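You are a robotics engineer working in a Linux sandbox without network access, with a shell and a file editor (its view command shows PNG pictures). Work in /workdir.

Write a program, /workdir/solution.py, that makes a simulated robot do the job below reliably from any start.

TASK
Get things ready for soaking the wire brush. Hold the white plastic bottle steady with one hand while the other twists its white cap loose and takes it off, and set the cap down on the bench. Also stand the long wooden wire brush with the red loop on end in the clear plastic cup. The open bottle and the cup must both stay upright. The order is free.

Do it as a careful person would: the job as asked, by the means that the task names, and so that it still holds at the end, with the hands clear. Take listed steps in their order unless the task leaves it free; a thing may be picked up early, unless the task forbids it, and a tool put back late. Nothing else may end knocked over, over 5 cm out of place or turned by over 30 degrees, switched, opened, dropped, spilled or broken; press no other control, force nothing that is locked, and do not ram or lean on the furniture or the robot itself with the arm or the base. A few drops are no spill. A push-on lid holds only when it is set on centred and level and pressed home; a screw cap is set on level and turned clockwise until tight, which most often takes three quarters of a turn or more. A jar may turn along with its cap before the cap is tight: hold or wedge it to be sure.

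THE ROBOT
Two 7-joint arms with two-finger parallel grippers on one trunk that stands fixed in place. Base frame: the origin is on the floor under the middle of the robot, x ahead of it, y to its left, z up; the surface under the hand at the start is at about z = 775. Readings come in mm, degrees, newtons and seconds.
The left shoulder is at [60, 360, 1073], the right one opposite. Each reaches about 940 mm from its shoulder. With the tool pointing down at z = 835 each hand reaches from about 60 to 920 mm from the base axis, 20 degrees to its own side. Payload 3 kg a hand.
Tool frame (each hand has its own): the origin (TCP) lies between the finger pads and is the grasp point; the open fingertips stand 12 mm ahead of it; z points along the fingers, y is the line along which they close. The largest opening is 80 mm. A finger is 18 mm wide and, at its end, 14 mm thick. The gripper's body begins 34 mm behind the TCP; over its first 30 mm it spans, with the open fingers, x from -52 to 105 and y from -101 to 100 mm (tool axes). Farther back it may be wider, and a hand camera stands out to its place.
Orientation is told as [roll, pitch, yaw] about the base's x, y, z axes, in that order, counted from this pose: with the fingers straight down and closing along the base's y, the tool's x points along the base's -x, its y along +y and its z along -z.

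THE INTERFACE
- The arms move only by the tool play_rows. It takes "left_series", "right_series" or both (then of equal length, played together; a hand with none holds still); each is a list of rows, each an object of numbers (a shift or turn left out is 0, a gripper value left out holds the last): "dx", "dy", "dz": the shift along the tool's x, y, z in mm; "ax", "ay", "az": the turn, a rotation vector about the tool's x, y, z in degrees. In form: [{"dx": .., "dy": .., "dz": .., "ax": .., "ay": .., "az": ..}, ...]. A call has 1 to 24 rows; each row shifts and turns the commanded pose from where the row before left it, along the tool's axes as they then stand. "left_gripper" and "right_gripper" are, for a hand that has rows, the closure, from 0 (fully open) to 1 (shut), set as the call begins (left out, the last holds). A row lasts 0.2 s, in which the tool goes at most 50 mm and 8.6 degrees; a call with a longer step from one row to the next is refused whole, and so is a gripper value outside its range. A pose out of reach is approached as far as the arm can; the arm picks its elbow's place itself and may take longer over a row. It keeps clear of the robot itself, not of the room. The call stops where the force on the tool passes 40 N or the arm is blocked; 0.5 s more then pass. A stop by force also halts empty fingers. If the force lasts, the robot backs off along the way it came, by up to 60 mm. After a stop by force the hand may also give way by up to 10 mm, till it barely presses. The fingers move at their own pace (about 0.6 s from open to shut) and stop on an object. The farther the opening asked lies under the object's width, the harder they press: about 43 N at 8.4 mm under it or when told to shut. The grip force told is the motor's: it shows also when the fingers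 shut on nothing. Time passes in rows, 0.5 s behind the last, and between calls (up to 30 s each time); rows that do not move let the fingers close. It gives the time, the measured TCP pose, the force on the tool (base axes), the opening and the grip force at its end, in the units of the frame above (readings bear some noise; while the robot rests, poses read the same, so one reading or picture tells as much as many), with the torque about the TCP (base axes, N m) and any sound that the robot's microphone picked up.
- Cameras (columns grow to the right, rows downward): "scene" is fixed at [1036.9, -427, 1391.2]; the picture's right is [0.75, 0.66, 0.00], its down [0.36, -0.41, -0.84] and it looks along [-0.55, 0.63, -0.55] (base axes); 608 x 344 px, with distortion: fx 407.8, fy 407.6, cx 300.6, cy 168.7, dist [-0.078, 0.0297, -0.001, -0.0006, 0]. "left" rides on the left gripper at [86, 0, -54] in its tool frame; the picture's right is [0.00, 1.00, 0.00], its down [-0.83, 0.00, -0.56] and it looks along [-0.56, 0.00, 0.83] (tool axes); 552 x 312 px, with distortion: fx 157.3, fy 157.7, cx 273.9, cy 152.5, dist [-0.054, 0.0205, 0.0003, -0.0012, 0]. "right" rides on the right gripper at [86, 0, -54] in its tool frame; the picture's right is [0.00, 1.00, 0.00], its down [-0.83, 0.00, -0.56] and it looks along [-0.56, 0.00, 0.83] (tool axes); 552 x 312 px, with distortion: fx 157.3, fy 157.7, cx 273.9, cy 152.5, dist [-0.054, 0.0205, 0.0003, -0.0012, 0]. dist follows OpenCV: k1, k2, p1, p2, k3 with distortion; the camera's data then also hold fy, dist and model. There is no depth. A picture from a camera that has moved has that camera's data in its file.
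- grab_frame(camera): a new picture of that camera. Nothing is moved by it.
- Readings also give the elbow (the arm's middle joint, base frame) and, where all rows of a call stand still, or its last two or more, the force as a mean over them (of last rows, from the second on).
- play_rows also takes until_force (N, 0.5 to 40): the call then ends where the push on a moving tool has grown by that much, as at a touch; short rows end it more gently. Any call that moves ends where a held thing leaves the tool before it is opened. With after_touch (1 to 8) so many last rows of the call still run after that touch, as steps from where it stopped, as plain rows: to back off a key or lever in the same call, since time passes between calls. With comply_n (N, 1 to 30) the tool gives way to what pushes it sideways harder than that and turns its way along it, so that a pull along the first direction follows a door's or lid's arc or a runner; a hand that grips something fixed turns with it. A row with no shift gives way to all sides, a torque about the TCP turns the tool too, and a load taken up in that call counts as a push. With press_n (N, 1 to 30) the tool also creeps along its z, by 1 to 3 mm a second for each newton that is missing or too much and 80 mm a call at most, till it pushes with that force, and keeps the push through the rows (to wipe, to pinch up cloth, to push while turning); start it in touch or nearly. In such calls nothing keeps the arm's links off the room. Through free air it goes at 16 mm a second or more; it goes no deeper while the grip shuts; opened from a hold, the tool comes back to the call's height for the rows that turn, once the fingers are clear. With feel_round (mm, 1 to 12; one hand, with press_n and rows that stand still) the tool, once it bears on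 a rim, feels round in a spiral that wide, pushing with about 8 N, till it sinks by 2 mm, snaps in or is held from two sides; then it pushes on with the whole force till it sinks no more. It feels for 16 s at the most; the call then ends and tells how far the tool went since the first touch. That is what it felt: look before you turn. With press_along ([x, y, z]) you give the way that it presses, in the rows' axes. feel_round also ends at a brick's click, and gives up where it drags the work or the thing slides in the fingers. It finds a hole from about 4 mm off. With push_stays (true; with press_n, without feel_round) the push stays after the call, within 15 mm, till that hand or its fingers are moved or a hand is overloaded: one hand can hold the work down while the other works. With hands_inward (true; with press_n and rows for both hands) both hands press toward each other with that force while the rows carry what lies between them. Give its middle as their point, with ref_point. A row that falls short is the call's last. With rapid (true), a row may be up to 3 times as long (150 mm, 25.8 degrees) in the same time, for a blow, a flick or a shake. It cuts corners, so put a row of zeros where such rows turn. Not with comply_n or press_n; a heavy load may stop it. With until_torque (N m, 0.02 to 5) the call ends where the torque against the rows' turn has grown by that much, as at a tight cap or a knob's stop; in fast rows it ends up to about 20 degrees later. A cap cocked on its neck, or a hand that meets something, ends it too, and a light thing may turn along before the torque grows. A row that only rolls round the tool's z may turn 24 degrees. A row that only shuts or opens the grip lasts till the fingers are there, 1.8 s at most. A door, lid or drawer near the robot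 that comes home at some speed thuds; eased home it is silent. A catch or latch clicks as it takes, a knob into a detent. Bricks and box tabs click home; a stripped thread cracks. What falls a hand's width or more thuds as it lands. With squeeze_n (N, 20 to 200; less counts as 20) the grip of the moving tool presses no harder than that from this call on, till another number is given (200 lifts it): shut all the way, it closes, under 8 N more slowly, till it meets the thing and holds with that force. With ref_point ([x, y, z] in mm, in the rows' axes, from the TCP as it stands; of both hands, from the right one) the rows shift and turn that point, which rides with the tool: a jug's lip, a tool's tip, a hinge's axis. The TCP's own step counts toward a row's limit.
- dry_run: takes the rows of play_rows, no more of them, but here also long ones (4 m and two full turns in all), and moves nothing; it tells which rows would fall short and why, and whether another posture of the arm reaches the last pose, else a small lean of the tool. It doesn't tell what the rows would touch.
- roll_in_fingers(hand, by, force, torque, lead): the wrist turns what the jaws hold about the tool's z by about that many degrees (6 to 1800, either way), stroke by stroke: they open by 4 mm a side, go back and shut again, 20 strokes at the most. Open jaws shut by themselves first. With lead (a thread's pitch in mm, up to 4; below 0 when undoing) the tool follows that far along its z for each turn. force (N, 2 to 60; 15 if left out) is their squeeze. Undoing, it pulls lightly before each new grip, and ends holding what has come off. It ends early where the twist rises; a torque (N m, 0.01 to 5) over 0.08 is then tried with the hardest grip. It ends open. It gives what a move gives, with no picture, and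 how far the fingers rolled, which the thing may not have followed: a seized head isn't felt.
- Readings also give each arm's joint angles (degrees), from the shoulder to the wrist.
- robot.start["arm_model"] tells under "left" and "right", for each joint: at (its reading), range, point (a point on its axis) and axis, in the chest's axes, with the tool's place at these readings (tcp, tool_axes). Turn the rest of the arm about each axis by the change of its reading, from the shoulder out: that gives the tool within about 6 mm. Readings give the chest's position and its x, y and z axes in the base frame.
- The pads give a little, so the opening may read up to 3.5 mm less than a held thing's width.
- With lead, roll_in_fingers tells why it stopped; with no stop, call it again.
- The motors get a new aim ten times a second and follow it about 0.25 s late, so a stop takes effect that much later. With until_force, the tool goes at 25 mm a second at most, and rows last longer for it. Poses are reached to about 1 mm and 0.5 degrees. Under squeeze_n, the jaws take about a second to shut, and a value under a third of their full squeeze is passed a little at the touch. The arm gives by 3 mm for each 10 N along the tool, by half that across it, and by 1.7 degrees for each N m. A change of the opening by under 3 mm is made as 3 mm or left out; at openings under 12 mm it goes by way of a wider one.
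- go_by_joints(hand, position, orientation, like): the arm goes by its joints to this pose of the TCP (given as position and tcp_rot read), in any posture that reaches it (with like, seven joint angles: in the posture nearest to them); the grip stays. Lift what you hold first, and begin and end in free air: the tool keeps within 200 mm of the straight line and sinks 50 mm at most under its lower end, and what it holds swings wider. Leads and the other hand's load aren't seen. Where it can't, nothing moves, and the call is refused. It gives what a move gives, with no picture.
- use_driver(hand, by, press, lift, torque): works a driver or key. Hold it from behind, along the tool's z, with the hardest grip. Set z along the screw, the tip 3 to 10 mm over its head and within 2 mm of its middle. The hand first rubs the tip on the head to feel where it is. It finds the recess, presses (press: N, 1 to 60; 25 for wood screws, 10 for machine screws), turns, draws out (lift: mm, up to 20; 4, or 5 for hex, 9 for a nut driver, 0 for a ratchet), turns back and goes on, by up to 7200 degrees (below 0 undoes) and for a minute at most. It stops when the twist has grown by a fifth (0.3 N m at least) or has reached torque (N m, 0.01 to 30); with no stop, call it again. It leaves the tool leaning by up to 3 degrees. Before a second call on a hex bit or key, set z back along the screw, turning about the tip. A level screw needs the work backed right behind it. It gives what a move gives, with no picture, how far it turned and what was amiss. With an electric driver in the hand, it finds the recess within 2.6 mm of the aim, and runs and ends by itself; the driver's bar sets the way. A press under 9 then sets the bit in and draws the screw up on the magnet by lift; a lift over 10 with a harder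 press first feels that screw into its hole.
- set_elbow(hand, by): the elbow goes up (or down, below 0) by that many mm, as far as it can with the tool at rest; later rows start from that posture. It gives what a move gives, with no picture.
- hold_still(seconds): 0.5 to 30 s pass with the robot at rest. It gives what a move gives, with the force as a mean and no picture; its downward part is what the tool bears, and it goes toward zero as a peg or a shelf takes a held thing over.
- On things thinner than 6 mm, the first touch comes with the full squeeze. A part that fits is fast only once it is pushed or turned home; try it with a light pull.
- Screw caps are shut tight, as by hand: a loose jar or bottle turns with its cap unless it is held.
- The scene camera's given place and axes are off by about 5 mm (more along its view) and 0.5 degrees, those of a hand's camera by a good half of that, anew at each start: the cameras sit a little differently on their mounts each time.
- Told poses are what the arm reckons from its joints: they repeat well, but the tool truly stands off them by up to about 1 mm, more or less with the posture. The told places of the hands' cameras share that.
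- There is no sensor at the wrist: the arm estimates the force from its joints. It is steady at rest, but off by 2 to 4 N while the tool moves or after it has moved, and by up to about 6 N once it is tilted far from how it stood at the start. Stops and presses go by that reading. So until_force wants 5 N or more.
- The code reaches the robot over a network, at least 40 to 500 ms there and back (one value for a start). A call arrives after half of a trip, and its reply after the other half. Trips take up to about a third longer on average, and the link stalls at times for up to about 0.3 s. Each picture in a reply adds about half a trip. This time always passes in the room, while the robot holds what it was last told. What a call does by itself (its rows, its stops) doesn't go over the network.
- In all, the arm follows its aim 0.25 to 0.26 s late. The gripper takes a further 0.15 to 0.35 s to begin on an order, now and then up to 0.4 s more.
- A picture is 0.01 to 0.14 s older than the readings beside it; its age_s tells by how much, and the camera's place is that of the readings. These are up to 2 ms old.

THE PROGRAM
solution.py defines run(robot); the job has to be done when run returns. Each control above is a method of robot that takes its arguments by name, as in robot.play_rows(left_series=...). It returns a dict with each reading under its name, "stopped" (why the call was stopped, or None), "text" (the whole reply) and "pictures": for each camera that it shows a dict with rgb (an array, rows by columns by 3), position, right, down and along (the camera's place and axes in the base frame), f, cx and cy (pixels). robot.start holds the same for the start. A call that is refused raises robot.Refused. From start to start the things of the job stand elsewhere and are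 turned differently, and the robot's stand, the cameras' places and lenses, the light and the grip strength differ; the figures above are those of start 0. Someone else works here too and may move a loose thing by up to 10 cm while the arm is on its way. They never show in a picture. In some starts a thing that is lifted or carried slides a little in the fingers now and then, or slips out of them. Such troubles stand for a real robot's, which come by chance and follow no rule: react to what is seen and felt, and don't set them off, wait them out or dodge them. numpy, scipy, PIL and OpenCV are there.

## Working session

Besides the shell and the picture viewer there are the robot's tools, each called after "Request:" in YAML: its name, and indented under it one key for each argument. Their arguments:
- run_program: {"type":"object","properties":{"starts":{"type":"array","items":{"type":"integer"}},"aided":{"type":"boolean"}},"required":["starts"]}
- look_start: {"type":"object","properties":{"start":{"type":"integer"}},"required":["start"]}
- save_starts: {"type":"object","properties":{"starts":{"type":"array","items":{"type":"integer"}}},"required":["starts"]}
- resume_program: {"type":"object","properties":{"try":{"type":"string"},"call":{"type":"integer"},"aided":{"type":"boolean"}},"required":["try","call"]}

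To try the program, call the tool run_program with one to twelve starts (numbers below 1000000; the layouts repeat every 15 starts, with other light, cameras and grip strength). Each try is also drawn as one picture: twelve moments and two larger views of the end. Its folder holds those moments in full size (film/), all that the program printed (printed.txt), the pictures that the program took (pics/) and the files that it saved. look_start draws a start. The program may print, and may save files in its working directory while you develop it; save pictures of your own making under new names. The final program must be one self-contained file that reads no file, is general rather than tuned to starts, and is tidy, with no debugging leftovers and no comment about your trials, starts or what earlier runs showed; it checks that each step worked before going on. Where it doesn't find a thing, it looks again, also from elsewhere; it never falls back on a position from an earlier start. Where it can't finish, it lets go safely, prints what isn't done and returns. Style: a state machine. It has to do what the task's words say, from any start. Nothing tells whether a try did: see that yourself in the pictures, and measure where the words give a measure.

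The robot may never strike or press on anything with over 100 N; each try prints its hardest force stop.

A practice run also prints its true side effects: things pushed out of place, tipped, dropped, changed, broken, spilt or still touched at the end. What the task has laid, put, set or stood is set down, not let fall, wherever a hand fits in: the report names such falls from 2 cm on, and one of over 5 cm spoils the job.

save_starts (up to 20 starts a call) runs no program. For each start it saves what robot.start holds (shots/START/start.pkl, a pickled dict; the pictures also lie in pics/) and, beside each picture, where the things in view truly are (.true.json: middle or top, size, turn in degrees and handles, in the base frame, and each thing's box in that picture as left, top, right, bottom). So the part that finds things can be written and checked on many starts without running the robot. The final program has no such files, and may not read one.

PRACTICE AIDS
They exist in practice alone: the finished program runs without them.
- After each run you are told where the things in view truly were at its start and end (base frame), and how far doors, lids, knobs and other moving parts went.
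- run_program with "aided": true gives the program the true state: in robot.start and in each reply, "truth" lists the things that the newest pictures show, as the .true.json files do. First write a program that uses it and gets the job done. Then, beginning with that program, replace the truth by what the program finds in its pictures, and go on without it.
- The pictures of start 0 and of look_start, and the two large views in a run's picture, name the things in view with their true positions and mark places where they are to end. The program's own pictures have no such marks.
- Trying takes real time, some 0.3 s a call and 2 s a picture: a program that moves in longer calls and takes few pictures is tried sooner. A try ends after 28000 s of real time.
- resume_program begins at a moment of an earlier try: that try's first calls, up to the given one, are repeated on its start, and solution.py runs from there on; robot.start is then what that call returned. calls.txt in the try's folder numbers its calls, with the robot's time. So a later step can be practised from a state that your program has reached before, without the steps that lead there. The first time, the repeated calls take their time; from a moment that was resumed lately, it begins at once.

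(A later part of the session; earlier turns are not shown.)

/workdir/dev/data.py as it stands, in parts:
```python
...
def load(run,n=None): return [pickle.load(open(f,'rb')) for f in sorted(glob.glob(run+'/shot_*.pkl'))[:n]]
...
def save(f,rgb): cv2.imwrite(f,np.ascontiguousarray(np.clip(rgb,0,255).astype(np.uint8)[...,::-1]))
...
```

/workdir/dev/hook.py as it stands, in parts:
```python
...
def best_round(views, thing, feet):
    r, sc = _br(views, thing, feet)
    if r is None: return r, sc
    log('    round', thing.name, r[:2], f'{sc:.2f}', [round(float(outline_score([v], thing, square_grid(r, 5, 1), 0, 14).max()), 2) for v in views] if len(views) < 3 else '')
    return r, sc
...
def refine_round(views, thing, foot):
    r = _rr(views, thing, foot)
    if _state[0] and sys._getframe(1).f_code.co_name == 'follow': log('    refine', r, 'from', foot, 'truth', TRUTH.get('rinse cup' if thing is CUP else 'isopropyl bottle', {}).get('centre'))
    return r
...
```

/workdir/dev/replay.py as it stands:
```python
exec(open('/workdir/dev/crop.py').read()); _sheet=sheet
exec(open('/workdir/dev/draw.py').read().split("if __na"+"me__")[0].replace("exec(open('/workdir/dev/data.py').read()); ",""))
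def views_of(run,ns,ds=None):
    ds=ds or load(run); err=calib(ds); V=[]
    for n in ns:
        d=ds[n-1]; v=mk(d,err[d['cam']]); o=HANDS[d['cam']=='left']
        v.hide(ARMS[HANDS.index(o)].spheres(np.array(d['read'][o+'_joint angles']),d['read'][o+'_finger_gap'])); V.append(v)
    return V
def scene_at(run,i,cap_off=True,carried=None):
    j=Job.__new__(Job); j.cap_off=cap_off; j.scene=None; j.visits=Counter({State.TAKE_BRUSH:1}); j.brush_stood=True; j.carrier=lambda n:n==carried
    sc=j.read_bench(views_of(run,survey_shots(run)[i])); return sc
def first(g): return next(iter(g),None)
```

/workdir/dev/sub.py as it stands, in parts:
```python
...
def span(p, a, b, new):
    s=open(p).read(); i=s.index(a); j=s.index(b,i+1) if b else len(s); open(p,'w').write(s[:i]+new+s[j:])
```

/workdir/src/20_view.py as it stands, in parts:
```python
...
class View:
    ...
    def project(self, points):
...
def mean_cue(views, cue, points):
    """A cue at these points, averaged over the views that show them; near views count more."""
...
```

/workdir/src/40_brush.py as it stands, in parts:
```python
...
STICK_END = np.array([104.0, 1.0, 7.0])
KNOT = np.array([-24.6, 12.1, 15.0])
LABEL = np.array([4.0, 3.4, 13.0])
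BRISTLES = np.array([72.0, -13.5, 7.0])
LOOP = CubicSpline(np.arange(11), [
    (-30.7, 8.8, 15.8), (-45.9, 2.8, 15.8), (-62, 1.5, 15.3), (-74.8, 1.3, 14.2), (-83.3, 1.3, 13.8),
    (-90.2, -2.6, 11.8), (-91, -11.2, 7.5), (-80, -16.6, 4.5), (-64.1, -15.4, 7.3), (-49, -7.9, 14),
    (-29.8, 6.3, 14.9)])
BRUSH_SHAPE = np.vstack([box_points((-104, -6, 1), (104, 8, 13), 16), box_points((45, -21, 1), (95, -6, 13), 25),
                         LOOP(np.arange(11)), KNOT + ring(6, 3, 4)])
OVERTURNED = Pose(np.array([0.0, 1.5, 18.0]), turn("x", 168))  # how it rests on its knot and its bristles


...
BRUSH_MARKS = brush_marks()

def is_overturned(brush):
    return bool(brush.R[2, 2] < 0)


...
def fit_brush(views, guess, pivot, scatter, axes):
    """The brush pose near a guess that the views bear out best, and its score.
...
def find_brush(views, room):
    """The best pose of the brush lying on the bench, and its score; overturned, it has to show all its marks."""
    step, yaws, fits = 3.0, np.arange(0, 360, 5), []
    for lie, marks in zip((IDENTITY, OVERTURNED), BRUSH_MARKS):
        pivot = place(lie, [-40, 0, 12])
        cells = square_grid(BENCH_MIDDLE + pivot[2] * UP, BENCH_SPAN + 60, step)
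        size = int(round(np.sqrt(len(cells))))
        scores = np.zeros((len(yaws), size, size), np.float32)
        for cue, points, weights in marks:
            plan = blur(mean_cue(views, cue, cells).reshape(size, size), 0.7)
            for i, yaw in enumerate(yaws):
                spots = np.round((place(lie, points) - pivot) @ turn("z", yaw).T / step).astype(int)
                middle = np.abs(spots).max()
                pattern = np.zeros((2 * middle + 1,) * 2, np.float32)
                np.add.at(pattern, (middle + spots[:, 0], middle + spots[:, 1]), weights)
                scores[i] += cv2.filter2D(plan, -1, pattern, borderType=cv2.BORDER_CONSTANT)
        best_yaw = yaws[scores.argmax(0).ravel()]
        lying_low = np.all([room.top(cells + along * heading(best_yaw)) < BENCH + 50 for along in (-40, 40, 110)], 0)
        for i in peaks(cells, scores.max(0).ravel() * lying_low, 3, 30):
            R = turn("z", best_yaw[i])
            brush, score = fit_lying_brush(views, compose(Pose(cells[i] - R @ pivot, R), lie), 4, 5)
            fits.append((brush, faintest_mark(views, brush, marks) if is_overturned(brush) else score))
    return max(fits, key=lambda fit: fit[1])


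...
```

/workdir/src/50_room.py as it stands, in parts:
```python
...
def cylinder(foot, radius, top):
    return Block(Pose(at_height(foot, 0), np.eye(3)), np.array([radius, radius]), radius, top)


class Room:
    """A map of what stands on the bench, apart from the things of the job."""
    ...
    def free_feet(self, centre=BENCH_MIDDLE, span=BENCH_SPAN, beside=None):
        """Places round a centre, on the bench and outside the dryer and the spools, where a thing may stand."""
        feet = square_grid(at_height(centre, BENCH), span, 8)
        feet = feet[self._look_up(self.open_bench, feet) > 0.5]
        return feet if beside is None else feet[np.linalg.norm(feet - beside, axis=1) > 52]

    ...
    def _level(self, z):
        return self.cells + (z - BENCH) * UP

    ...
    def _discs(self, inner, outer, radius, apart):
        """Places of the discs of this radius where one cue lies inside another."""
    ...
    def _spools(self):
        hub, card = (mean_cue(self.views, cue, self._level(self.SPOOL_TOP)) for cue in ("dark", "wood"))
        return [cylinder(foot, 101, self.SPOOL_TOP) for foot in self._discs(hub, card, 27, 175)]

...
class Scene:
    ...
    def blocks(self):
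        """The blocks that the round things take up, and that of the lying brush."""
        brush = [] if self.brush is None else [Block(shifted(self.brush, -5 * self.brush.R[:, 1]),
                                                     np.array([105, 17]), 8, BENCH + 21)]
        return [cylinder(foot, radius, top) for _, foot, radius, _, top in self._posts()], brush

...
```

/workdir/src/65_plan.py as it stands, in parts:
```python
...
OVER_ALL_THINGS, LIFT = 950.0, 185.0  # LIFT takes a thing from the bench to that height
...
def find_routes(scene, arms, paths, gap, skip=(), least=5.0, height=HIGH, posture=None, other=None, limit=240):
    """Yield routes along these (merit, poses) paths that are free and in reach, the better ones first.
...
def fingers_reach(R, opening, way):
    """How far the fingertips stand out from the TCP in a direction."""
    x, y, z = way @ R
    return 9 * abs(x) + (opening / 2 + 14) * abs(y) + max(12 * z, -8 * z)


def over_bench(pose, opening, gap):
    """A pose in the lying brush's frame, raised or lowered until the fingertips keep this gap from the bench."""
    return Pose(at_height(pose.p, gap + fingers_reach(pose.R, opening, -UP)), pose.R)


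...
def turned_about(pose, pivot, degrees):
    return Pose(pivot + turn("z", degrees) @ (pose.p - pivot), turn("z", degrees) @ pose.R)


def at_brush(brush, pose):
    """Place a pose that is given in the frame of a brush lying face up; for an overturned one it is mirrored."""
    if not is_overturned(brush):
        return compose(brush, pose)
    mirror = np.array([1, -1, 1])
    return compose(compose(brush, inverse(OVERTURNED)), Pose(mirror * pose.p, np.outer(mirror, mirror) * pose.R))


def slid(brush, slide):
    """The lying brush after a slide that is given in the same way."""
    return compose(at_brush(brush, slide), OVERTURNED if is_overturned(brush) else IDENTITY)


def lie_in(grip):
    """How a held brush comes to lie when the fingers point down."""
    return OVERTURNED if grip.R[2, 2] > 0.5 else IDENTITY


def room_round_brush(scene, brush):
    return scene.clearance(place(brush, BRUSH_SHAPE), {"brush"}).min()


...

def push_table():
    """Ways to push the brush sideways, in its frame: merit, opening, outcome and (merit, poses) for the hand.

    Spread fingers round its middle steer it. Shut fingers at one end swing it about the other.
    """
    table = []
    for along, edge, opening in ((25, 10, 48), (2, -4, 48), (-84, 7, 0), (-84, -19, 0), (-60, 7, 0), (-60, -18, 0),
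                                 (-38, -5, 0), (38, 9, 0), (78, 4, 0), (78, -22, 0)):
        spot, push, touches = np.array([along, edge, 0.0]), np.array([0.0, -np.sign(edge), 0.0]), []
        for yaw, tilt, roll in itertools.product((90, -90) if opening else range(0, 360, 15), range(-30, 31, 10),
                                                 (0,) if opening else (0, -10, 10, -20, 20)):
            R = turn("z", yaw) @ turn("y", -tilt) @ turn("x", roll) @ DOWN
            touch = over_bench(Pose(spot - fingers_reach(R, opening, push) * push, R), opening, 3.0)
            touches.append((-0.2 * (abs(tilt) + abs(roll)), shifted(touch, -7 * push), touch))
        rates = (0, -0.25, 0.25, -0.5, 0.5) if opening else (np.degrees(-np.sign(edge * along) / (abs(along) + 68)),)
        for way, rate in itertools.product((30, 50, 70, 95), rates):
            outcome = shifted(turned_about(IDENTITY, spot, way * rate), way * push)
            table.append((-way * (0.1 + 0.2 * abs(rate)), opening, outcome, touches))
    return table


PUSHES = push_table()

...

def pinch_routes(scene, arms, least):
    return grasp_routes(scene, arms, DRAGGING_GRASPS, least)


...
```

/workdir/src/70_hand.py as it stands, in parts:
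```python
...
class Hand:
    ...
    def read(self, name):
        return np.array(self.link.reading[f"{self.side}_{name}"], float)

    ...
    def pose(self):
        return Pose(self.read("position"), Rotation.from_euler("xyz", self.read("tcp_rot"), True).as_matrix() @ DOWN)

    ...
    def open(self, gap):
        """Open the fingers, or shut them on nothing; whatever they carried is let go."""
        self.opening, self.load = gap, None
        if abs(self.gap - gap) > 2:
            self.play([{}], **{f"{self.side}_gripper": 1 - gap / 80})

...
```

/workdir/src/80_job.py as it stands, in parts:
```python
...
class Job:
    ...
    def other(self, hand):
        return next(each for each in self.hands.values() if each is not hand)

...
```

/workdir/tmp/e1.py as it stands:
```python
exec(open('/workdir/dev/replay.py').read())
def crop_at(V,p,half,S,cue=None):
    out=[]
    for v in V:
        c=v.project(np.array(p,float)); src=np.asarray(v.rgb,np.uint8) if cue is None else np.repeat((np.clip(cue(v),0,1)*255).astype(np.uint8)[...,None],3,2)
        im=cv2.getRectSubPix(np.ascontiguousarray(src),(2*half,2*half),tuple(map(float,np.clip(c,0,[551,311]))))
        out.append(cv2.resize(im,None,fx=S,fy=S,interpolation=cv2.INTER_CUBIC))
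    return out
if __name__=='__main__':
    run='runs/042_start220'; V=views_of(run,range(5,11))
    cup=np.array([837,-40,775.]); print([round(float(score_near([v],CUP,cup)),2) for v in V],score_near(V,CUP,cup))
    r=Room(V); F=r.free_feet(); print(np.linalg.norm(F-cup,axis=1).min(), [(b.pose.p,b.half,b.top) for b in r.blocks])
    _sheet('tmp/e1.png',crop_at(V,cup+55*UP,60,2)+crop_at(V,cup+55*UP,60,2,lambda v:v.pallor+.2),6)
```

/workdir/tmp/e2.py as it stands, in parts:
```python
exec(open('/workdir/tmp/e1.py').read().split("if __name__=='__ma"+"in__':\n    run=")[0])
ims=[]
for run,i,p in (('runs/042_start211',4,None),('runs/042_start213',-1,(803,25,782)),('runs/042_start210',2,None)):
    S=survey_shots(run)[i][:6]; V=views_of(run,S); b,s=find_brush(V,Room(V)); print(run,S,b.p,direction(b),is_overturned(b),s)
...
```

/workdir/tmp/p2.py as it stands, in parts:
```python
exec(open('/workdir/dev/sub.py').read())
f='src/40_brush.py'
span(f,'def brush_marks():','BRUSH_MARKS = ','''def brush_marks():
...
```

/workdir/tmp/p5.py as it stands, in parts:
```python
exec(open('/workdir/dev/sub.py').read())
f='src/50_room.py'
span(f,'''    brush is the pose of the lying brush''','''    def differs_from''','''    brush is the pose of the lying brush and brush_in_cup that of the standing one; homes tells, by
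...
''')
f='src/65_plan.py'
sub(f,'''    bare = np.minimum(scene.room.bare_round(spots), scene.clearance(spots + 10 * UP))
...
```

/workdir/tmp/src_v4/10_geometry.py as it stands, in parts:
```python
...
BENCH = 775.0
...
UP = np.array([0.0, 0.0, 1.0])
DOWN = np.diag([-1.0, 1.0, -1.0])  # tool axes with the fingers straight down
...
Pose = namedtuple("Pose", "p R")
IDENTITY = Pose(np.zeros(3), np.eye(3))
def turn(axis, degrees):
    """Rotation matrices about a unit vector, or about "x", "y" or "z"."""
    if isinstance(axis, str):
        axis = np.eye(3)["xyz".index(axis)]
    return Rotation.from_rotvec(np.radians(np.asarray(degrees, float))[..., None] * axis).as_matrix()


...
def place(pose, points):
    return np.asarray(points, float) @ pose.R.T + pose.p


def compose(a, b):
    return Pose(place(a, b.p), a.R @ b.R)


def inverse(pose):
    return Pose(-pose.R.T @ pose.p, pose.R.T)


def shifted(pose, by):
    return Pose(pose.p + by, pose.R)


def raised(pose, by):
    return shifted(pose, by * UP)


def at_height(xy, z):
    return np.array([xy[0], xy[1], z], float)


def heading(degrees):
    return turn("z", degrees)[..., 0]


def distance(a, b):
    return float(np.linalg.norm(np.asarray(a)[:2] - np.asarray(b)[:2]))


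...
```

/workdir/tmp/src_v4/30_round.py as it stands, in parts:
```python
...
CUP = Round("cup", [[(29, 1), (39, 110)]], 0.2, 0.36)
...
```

View /workdir/tmp/e2.png

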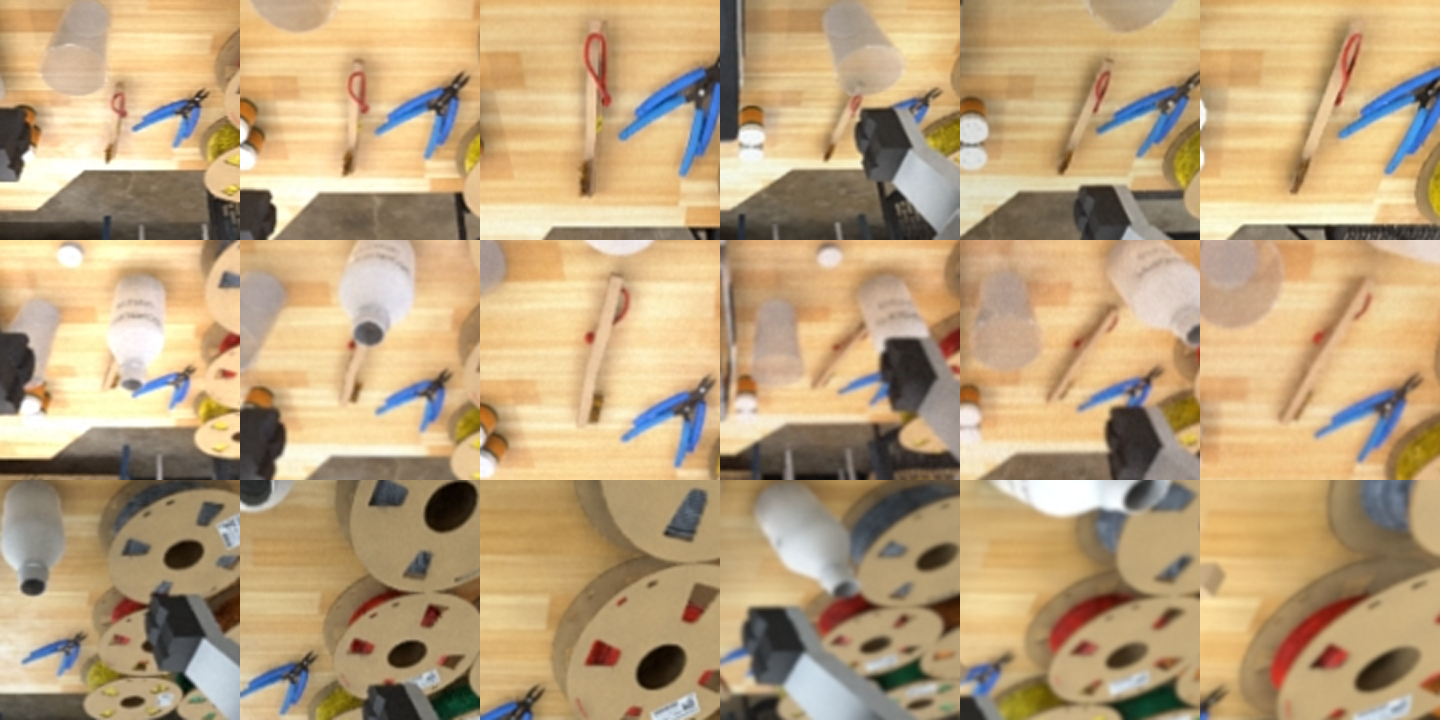

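```bash
cd /workdir && export OMP_NUM_THREADS=1; cat > tmp/e3.py <<'E'
exec(open('/workdir/tmp/e1.py').read().split("if __name__=='__ma"+"in__':\n    run=")[0])
run='runs/042_start211'; V=views_of(run,range(109,123))
b=Pose(np.array([760.9,69.5,775]),turn('z',-5.7))
for r in (0,-30,-60,-90,-120):
    g=compose(b,Pose(np.array([0,0,0.]),np.eye(3))); piv=np.array([-40,0,9.]); R=b.R@turn('x',r); g=Pose(place(b,piv)+2*UP-R@piv,R)
    f,s=fit_brush(V,g,piv,(4,4,4,15,3,4),b.R); print(r,round(s,3),f.p,Rotation.from_matrix(f.R).as_euler('xyz',degrees=True), 'low',place(f,BRUSH_SHAPE)[:,2].min())
    if r==-90: F=f
ims=[]
for v in [V[i] for i in (2,5,10,11,12,13)]:
    S=4; c=v.project(place(F,[-10,0,8])); h=55
    im=cv2.resize(cv2.getRectSubPix(np.ascontiguousarray(np.asarray(v.rgb,np.uint8)),(2*h,2*h),tuple(map(float,c))),None,fx=S,fy=S,interpolation=cv2.INTER_CUBIC)
    for p in v.project(place(F,np.vstack([LOOP(np.arange(11)),KNOT,LABEL,BRISTLES,STICK_END]))): cv2.circle(im,tuple(((p-c+h)*S).astype(int)),2,(0,255,0),-1)
    ims.append(im)
_sheet('tmp/e3.png',ims,3)
V=views_of('runs/042_start210',range(83,89)); r=Room(V); print([b.pose.p[:2] for b in r.blocks])
hub, card = (mean_cue(V, cue, r._level(r.SPOOL_TOP)) for cue in ("dark", "wood"))
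save('tmp/e3b.png',cv2.resize(np.repeat(np.hstack([hub,card])[::-1,::-1,None]*255,3,2),None,fx=2,fy=2))
E
python tmp/e3.py
```

```text
0 0.354 [757.2  58.6 788. ] [-55.7   0.8  -7.8] low 780.5522941969625
-30 0.39 [757.4  58.8 788.8] [-63.2   1.1  -7. ] low 780.118094666763
-60 0.39 [757.3  58.9 788.7] [-63.2   1.1  -6.9] low 780.0383364994896
-90 0.39 [757.4  58.8 788.7] [-63.2   1.3  -6.9] low 779.746318497937
-120 0.39 [757.3  58.7 789. ] [-63.3   1.1  -6.9] low 780.3883203109829
[array([ 660.5, -234. ]), array([ 806.4, -239.1]), array([ 796.9, -238.8]), array([690., 430.]), array([685., 605.]), array([565., 305.]), array([975., 320.]), array([990., 520.]), array([ 550., -455.]), array([495., 600.])]
```

View /workdir/tmp/e3.png

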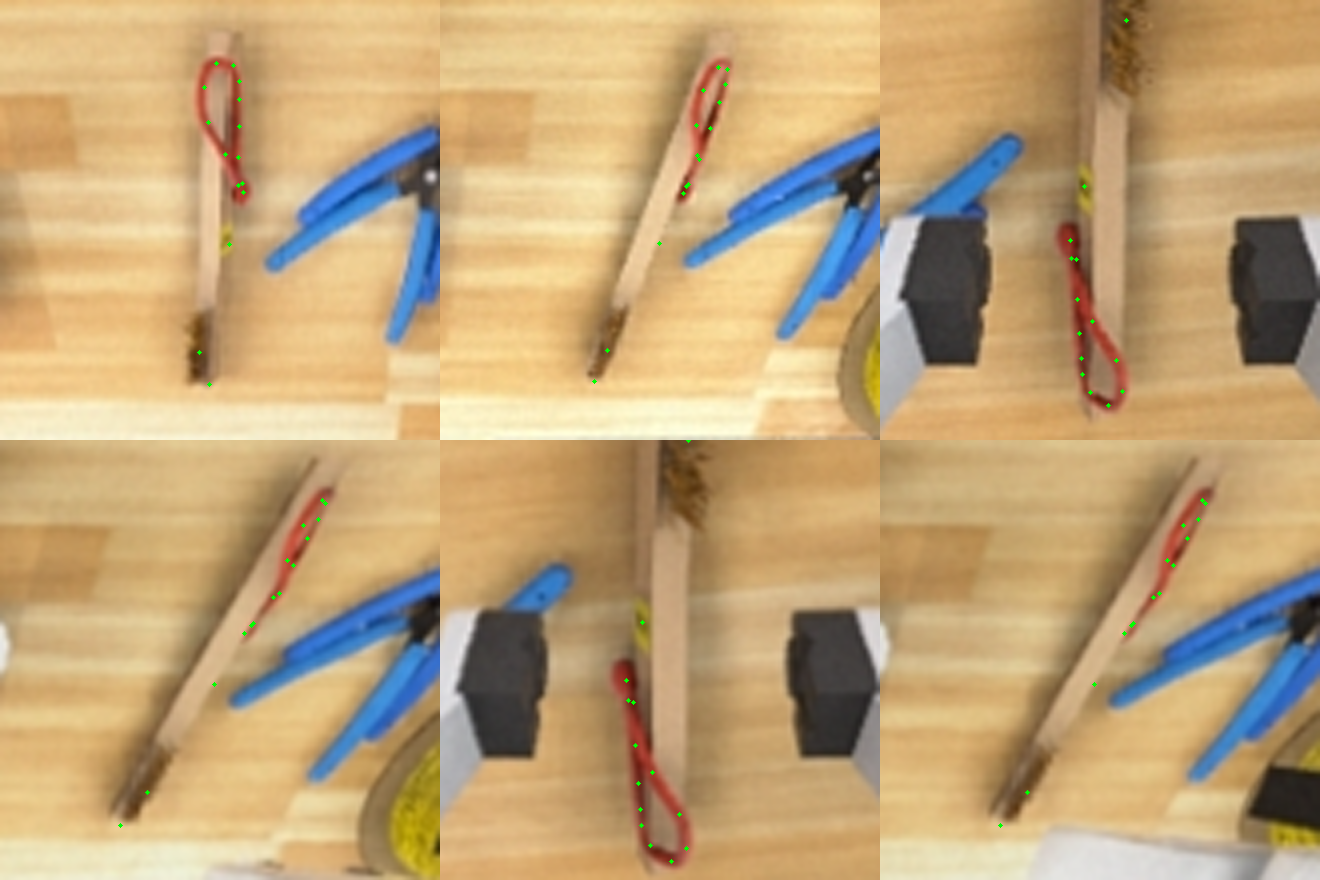

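View /workdir/tmp/e3b.png

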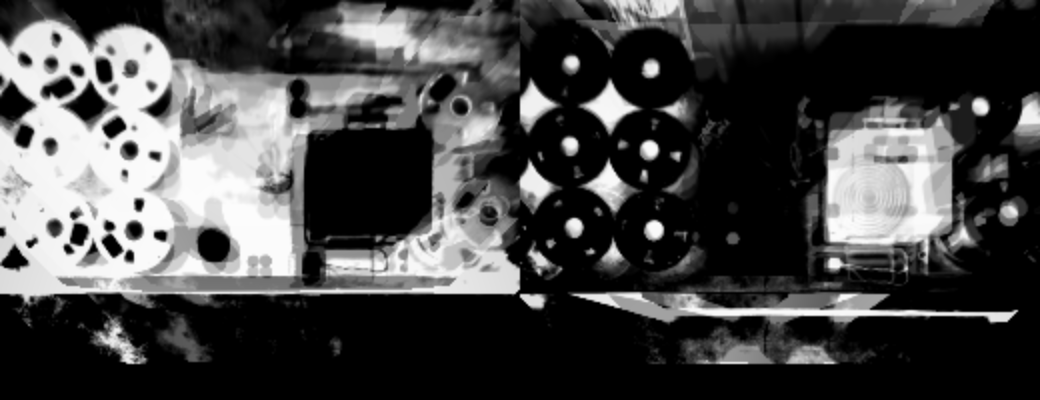

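```bash
cd /workdir && export OMP_NUM_THREADS=1; rm -rf tmp/src_v5; cp -r src tmp/src_v5; cat > tmp/p6.py <<'E'
exec(open('/workdir/dev/sub.py').read())
f='src/50_room.py'
sub(f,'''        hub, card = (mean_cue(self.views, cue, self._level(self.SPOOL_TOP)) for cue in ("dark", "wood"))
        return [cylinder(foot, 101, self.SPOOL_TOP) for foot in self._discs(hub, card, 27, 175)]''',
'''        dark, card = (mean_cue(self.views, cue, self._level(self.SPOOL_TOP)) for cue in ("dark", "wood"))
        return [cylinder(foot, 101, self.SPOOL_TOP) for foot in self._discs(dark, np.minimum(card, 1 - dark), 27, 175)]''')
f='src/40_brush.py'
sub(f,'''OVERTURNED = Pose(np.array([0.0, 1.5, 18.0]), turn("x", 168))  # how it rests on its knot and its bristles
''','''# the ways in which it rests on a bench: on its back, on its knot and its bristles, and with the bristles up
FACE_UP = IDENTITY
OVERTURNED = Pose(np.array([0.0, 1.5, 18.0]), turn("x", 168))
ON_EDGE = Pose(np.array([0.0, -8.5, 12.5]), turn("x", -63))
LIES = (FACE_UP, OVERTURNED, ON_EDGE)
''')
sub(f,'''def is_overturned(brush):
    return bool(brush.R[2, 2] < 0)
''','''def lie_of(brush):
    return max(LIES, key=lambda lie: lie.R[2] @ brush.R[2])
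''')
sub(f,'''    for lie, marks in zip((IDENTITY, OVERTURNED), BRUSH_MARKS):
''','''    for lie in LIES:
        marks = BRUSH_MARKS[lie is OVERTURNED]
''')
sub(f,"if is_overturned(brush) else score","if lie is OVERTURNED else score")
f='src/65_plan.py'
span(f,'def at_brush(','def room_round_brush','''def at_brush(brush, pose):
    """Place a pose that is given in the frame of a brush lying face up; for an overturned one it is mirrored."""
    lie = lie_of(brush)
    mirror = np.array([1, -1 if lie is OVERTURNED else 1, 1])
    return compose(compose(brush, inverse(lie)), Pose(mirror * pose.p, np.outer(mirror, mirror) * pose.R))


def slid(brush, slide):
    """The lying brush after a slide that is given in the same way."""
    return compose(at_brush(brush, slide), lie_of(brush))


def lie_in(grip):
    """How a held brush comes to lie when the fingers point down."""
    return OVERTURNED if grip.R[2, 2] > 0.5 else FACE_UP


''')
span(f,'def push_table(','PUSHES = ','''def side_touches(spot, push, opening, gap):
    """Ways to touch a spot of the lying brush, the fingertips this gap over the bench: merit, pose before, pose at it."""
    touches = []
    for yaw, tilt, roll in itertools.product((90, -90) if opening else range(0, 360, 15), range(-30, 31, 10),
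                                             (0,) if opening else (0, -10, 10, -20, 20)):
        R = turn("z", yaw) @ turn("y", -tilt) @ turn("x", roll) @ DOWN
        touch = over_bench(Pose(spot - fingers_reach(R, opening, push) * push, R), opening, gap)
        touches.append((-0.2 * (abs(tilt) + abs(roll)), shifted(touch, -7 * push), touch))
    return touches


def push_table():
    """Ways to push the brush sideways, in its frame: merit, opening, outcome and touches.

    Spread fingers round its middle steer it. Shut fingers at one end swing it about the other.
    """
    table = []
    for along, edge, opening in ((25, 10, 48), (2, -4, 48), (-84, 7, 0), (-84, -19, 0), (-60, 7, 0), (-60, -18, 0),
                                 (-38, -5, 0), (38, 9, 0), (78, 4, 0), (78, -22, 0)):
        spot, push = np.array([along, edge, 0.0]), np.array([0.0, -np.sign(edge), 0.0])
        touches = side_touches(spot, push, opening, 3.0)
        rates = (0, -0.25, 0.25, -0.5, 0.5) if opening else (np.degrees(-np.sign(edge * along) / (abs(along) + 68)),)
        for way, rate in itertools.product((30, 50, 70, 95), rates):
            outcome = shifted(turned_about(IDENTITY, spot, way * rate), way * push)
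            table.append((-way * (0.1 + 0.2 * abs(rate)), opening, outcome, touches))
    return table


''')
sub(f,'''def pinch_routes(''','''def tipping_routes(scene, arms, least):
    """Routes on which the fingertips push the top of a brush that lies on its edge, so that it tips face up."""
    push, paths = heading(-90), []
    for along in (70, -70, 20):
        for merit, begin, touch in side_touches(np.array([along, 6.0, 0.0]), push, 0, 19.0):
            poses = raised(begin, LIFT), begin, shifted(touch, 26 * push)
            paths.append((merit, [at_brush(scene.brush, pose) for pose in poses]))
    return find_routes(scene, arms, paths, 0, (), least)


def pinch_routes(''')
E
cat dev/sub.py; python tmp/p6.py; grep -n "is_overturned" -r src dev/*.py; grep -n "def heading" -A4 src/10_geometry.py
cat > tmp/e4.py <<'E'
# cup cue experiment on first surveys
exec(open('/workdir/dev/replay.py').read())
runs=sorted(glob.glob('runs/042*')+glob.glob('runs/038*')+glob.glob('runs/037*'))
def cues(v):
    r,g,b=v.log_rgb.transpose(2,0,1); tint=3*(g-.55*r-.45*b); low=np.minimum(v.shade+.1,0)
    c=lambda extra: np.maximum(1-np.sqrt(v.warmth**2+tint**2+low**2+extra**2),-.2).astype(np.float32)
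    top=np.exp(v.log_rgb.max(2))-12; red=r-np.median(r[(v.wood>.9)&(v.open>0)&(v.shade>-.15)])
    return dict(old=v.pallor,k2=c(2*np.maximum(v.shade,0)),k4=c(4*np.maximum(v.shade,0)),k3m=c(3*np.maximum(v.shade+.1,0)),k5p=c(5*np.maximum(v.shade-.1,0)),
      sub=np.maximum(v.pallor-2*np.maximum(v.shade,0),-.4), red=np.maximum(v.pallor-2.5*np.maximum(red+.15,0),-1).astype(np.float32))
for run in runs[int(sys.argv[1])::2]:
    k=int(run.split('start')[1])%15; V=views_of(run,range(5,11),load(run,10)); cup=at_height(LAY[k][1],BENCH); bot=at_height(LAY[k][0],BENCH)
    room=Room(V); F=room.free_feet(beside=bot); F=F[np.linalg.norm(F-cup,axis=1)>45]; C=[cues(v) for v in V]; out=[]
    off=np.array(LAY[k][3]); sp=np.array([b.pose.p[:2] for b in room.blocks[3:]]); 
    for name in C[0]:
        for v,c in zip(V,C): v.pallor=c[name]
        f,s=refine_round(V,CUP,cup); out.append(f"{name} {s:.2f}/{best_round(V,CUP,F)[1]:.2f} e{distance(f,cup):.0f}")
    print(run[5:],*out,'spools',[round(np.linalg.norm(sp-off-t,axis=1).min()) for t in((572,314),(773,326),(975,320))],len(sp),flush=True)
E
(python tmp/e4.py 0 > tmp/e4a.out 2>&1 &); timeout 500 python tmp/e4.py 1 > tmp/e4b.out 2>&1; sleep 5; sort tmp/e4?.out
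```

```text
def sub(p, old, new, count=1):
    s=open(p).read(); assert old in s, (p, old); open(p,'w').write(s.replace(old,new,count))
def span(p, a, b, new):
    s=open(p).read(); i=s.index(a); j=s.index(b,i+1) if b else len(s); open(p,'w').write(s[:i]+new+s[j:])
dev/evalb.py:6:    r=_f(*a); F.append((r[0],faintest_mark(a[0],r[0],BRUSH_MARKS[1])) if is_overturned(r[0]) else r); return r
65:def heading(degrees):
66-    return turn("z", degrees)[..., 0]
67-
68-
69-def distance(a, b):
037_start105 old 0.59/0.23 e2 k2 0.72/0.22 e1 k4 0.77/0.25 e2 k3m 0.78/0.24 e2 k5p 0.74/0.24 e1 sub 0.78/0.24 e2 red 0.83/0.28 e2 spools [5, 2, 5] 8
037_start109 old 0.64/0.24 e1 k2 0.70/0.24 e1 k4 0.75/0.24 e1 k3m 0.74/0.22 e1 k5p 0.71/0.24 e1 sub 0.78/0.24 e1 red 0.84/0.31 e1 spools [2, 3, 0] 8
037_start110 old 0.73/0.27 e1 k2 0.73/0.26 e1 k4 0.72/0.27 e1 k3m 0.66/0.26 e1 k5p 0.74/0.26 e1 sub 0.75/0.25 e1 red 0.81/0.30 e1 spools [4, 3, 0] 8
037_start111 old 0.51/0.28 e1 k2 0.66/0.20 e1 k4 0.75/0.19 e2 k3m 0.72/0.18 e3 k5p 0.73/0.21 e0 sub 0.77/0.26 e2 red 0.78/0.29 e3 spools [2, 2, 5] 7
037_start113 old 0.74/0.27 e1 k2 0.74/0.25 e1 k4 0.73/0.20 e0 k3m 0.70/0.17 e1 k5p 0.72/0.21 e1 sub 0.76/0.23 e1 red 0.83/0.29 e1 spools [3, 2, 7] 11
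037_start114 old 0.54/0.34 e2 k2 0.66/0.33 e1 k4 0.75/0.32 e0 k3m 0.75/0.32 e1 k5p 0.72/0.33 e2 sub 0.80/0.32 e0 red 0.86/0.31 e0 spools [5, 2, 5] 9
037_start115 old 0.38/0.26 e5 k2 0.53/0.26 e0 k4 0.66/0.28 e2 k3m 0.70/0.28 e1 k5p 0.59/0.26 e2 sub 0.66/0.25 e1 red 0.69/0.25 e2 spools [3, 2, 5] 10
037_start116 old 0.63/0.25 e0 k2 0.72/0.20 e1 k4 0.81/0.20 e1 k3m 0.82/0.19 e1 k5p 0.74/0.21 e1 sub 0.84/0.20 e1 red 0.89/0.25 e1 spools [2, 2, 7] 11
038_start120 old 0.73/0.23 e2 k2 0.77/0.20 e2 k4 0.80/0.23 e2 k3m 0.79/0.22 e2 k5p 0.78/0.21 e2 sub 0.81/0.19 e2 red 0.85/0.28 e2 spools [3, 2, 0] 8
038_start121 old 0.75/0.24 e0 k2 0.77/0.23 e0 k4 0.80/0.25 e0 k3m 0.80/0.24 e0 k5p 0.77/0.24 e0 sub 0.82/0.24 e0 red 0.86/0.28 e1 spools [3, 2, 7] 8
038_start122 old 0.78/0.25 e2 k2 0.79/0.22 e2 k4 0.81/0.25 e1 k3m 0.77/0.25 e1 k5p 0.80/0.23 e2 sub 0.82/0.24 e1 red 0.86/0.28 e0 spools [4, 2, 5] 11
038_start123 old 0.78/0.31 e1 k2 0.80/0.28 e1 k4 0.81/0.22 e1 k3m 0.81/0.22 e1 k5p 0.79/0.22 e1 sub 0.83/0.21 e1 red 0.87/0.32 e1 spools [2, 2, 7] 8
038_start124 old 0.70/0.28 e1 k2 0.72/0.28 e1 k4 0.74/0.28 e2 k3m 0.71/0.27 e2 k5p 0.72/0.28 e1 sub 0.77/0.27 e2 red 0.82/0.28 e2 spools [2, 3, 0] 8
038_start125 old 0.71/0.35 e1 k2 0.68/0.35 e2 k4 0.62/0.35 e2 k3m 0.57/0.34 e1 k5p 0.70/0.35 e2 sub 0.68/0.35 e2 red 0.78/0.34 e0 spools [4, 3, 0] 6
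038_start126 old 0.73/0.28 e1 k2 0.83/0.21 e1 k4 0.86/0.18 e1 k3m 0.86/0.18 e1 k5p 0.84/0.19 e1 sub 0.88/0.21 e1 red 0.90/0.27 e1 spools [5, 2, 7] 8
038_start127 old 0.66/0.24 e3 k2 0.67/0.24 e3 k4 0.68/0.22 e3 k3m 0.68/0.22 e3 k5p 0.66/0.24 e3 sub 0.69/0.24 e3 red 0.71/0.29 e3 spools [4, 3, 0] 8
038_start129 old 0.53/0.27 e0 k2 0.58/0.26 e0 k4 0.68/0.24 e1 k3m 0.69/0.22 e1 k5p 0.57/0.27 e0 sub 0.71/0.23 e0 red 0.72/0.27 e1 spools [3, 2, 5] 8
038_start132 old 0.48/0.24 e3 k2 0.54/0.20 e2 k4 0.62/0.21 e2 k3m 0.63/0.22 e1 k5p 0.57/0.20 e2 sub 0.63/0.19 e2 red 0.66/0.23 e1 spools [4, 3, 5] 8
038_start133 old 0.87/0.29 e2 k2 0.87/0.26 e2 k4 0.86/0.21 e2 k3m 0.78/0.22 e2 k5p 0.88/0.22 e2 sub 0.88/0.24 e2 red 0.91/0.29 e2 spools [4, 3, 0] 7
038_start134 old 0.75/0.27 e2 k2 0.74/0.27 e2 k4 0.73/0.28 e2 k3m 0.72/0.30 e4 k5p 0.74/0.27 e2 sub 0.74/0.27 e2 red 0.77/0.28 e2 spools [5, 2, 5] 8
042_start210 old 0.73/0.23 e2 k2 0.76/0.21 e2 k4 0.78/0.21 e2 k3m 0.77/0.20 e2 k5p 0.77/0.21 e2 sub 0.79/0.20 e2 red 0.83/0.25 e2 spools [4, 3, 0] 7
042_start211 old 0.69/0.26 e1 k2 0.72/0.23 e1 k4 0.77/0.25 e1 k3m 0.76/0.22 e1 k5p 0.72/0.23 e1 sub 0.80/0.23 e1 red 0.86/0.28 e1 spools [3, 4, 7] 8
042_start212 old 0.63/0.26 e1 k2 0.74/0.22 e1 k4 0.77/0.22 e0 k3m 0.73/0.22 e0 k5p 0.77/0.22 e1 sub 0.79/0.23 e0 red 0.85/0.27 e1 spools [4, 3, 0] 11
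042_start213 old 0.69/0.31 e3 k2 0.70/0.31 e3 k4 0.74/0.24 e3 k3m 0.76/0.24 e3 k5p 0.69/0.29 e3 sub 0.76/0.29 e3 red 0.81/0.33 e3 spools [4, 3, 0] 8
042_start214 old 0.72/0.21 e2 k2 0.75/0.21 e2 k4 0.78/0.25 e1 k3m 0.78/0.25 e2 k5p 0.75/0.24 e2 sub 0.80/0.23 e2 red 0.83/0.29 e2 spools [4, 3, 5] 8
042_start215 old 0.74/0.23 e0 k2 0.75/0.24 e0 k4 0.76/0.24 e1 k3m 0.75/0.23 e1 k5p 0.75/0.25 e0 sub 0.78/0.22 e1 red 0.83/0.30 e1 spools [2, 3, 5] 8
042_start216 old 0.67/0.33 e2 k2 0.71/0.31 e2 k4 0.78/0.19 e2 k3m 0.79/0.20 e1 k5p 0.71/0.24 e2 sub 0.81/0.28 e1 red 0.87/0.33 e1 spools [5, 2, 5] 8
042_start217 old 0.70/0.28 e2 k2 0.71/0.27 e2 k4 0.72/0.27 e2 k3m 0.72/0.27 e2 k5p 0.71/0.27 e2 sub 0.73/0.27 e2 red 0.76/0.28 e2 spools [2, 2, 7] 8
042_start218 old 0.55/0.28 e2 k2 0.59/0.25 e2 k4 0.65/0.17 e2 k3m 0.67/0.17 e2 k5p 0.58/0.22 e2 sub 0.70/0.24 e1 red 0.79/0.28 e1 spools [2, 2, 7] 11
042_start219 old 0.65/0.26 e0 k2 0.68/0.25 e0 k4 0.75/0.25 e0 k3m 0.78/0.22 e1 k5p 0.68/0.26 e0 sub 0.79/0.23 e1 red 0.85/0.27 e1 spools [3, 2, 7] 8
042_start220 old 0.16/0.24 e6 k2 0.37/0.24 e1 k4 0.58/0.23 e1 k3m 0.60/0.25 e1 k5p 0.47/0.24 e1 sub 0.48/0.22 e2 red 0.47/0.21 e2 spools [2, 3, 0] 7
042_start224 old 0.68/0.25 e2 k2 0.69/0.25 e2 k4 0.67/0.25 e2 k3m 0.67/0.25 e2 k5p 0.68/0.25 e2 sub 0.69/0.25 e2 red 0.72/0.28 e3 spools [4, 3, 0] 8
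```

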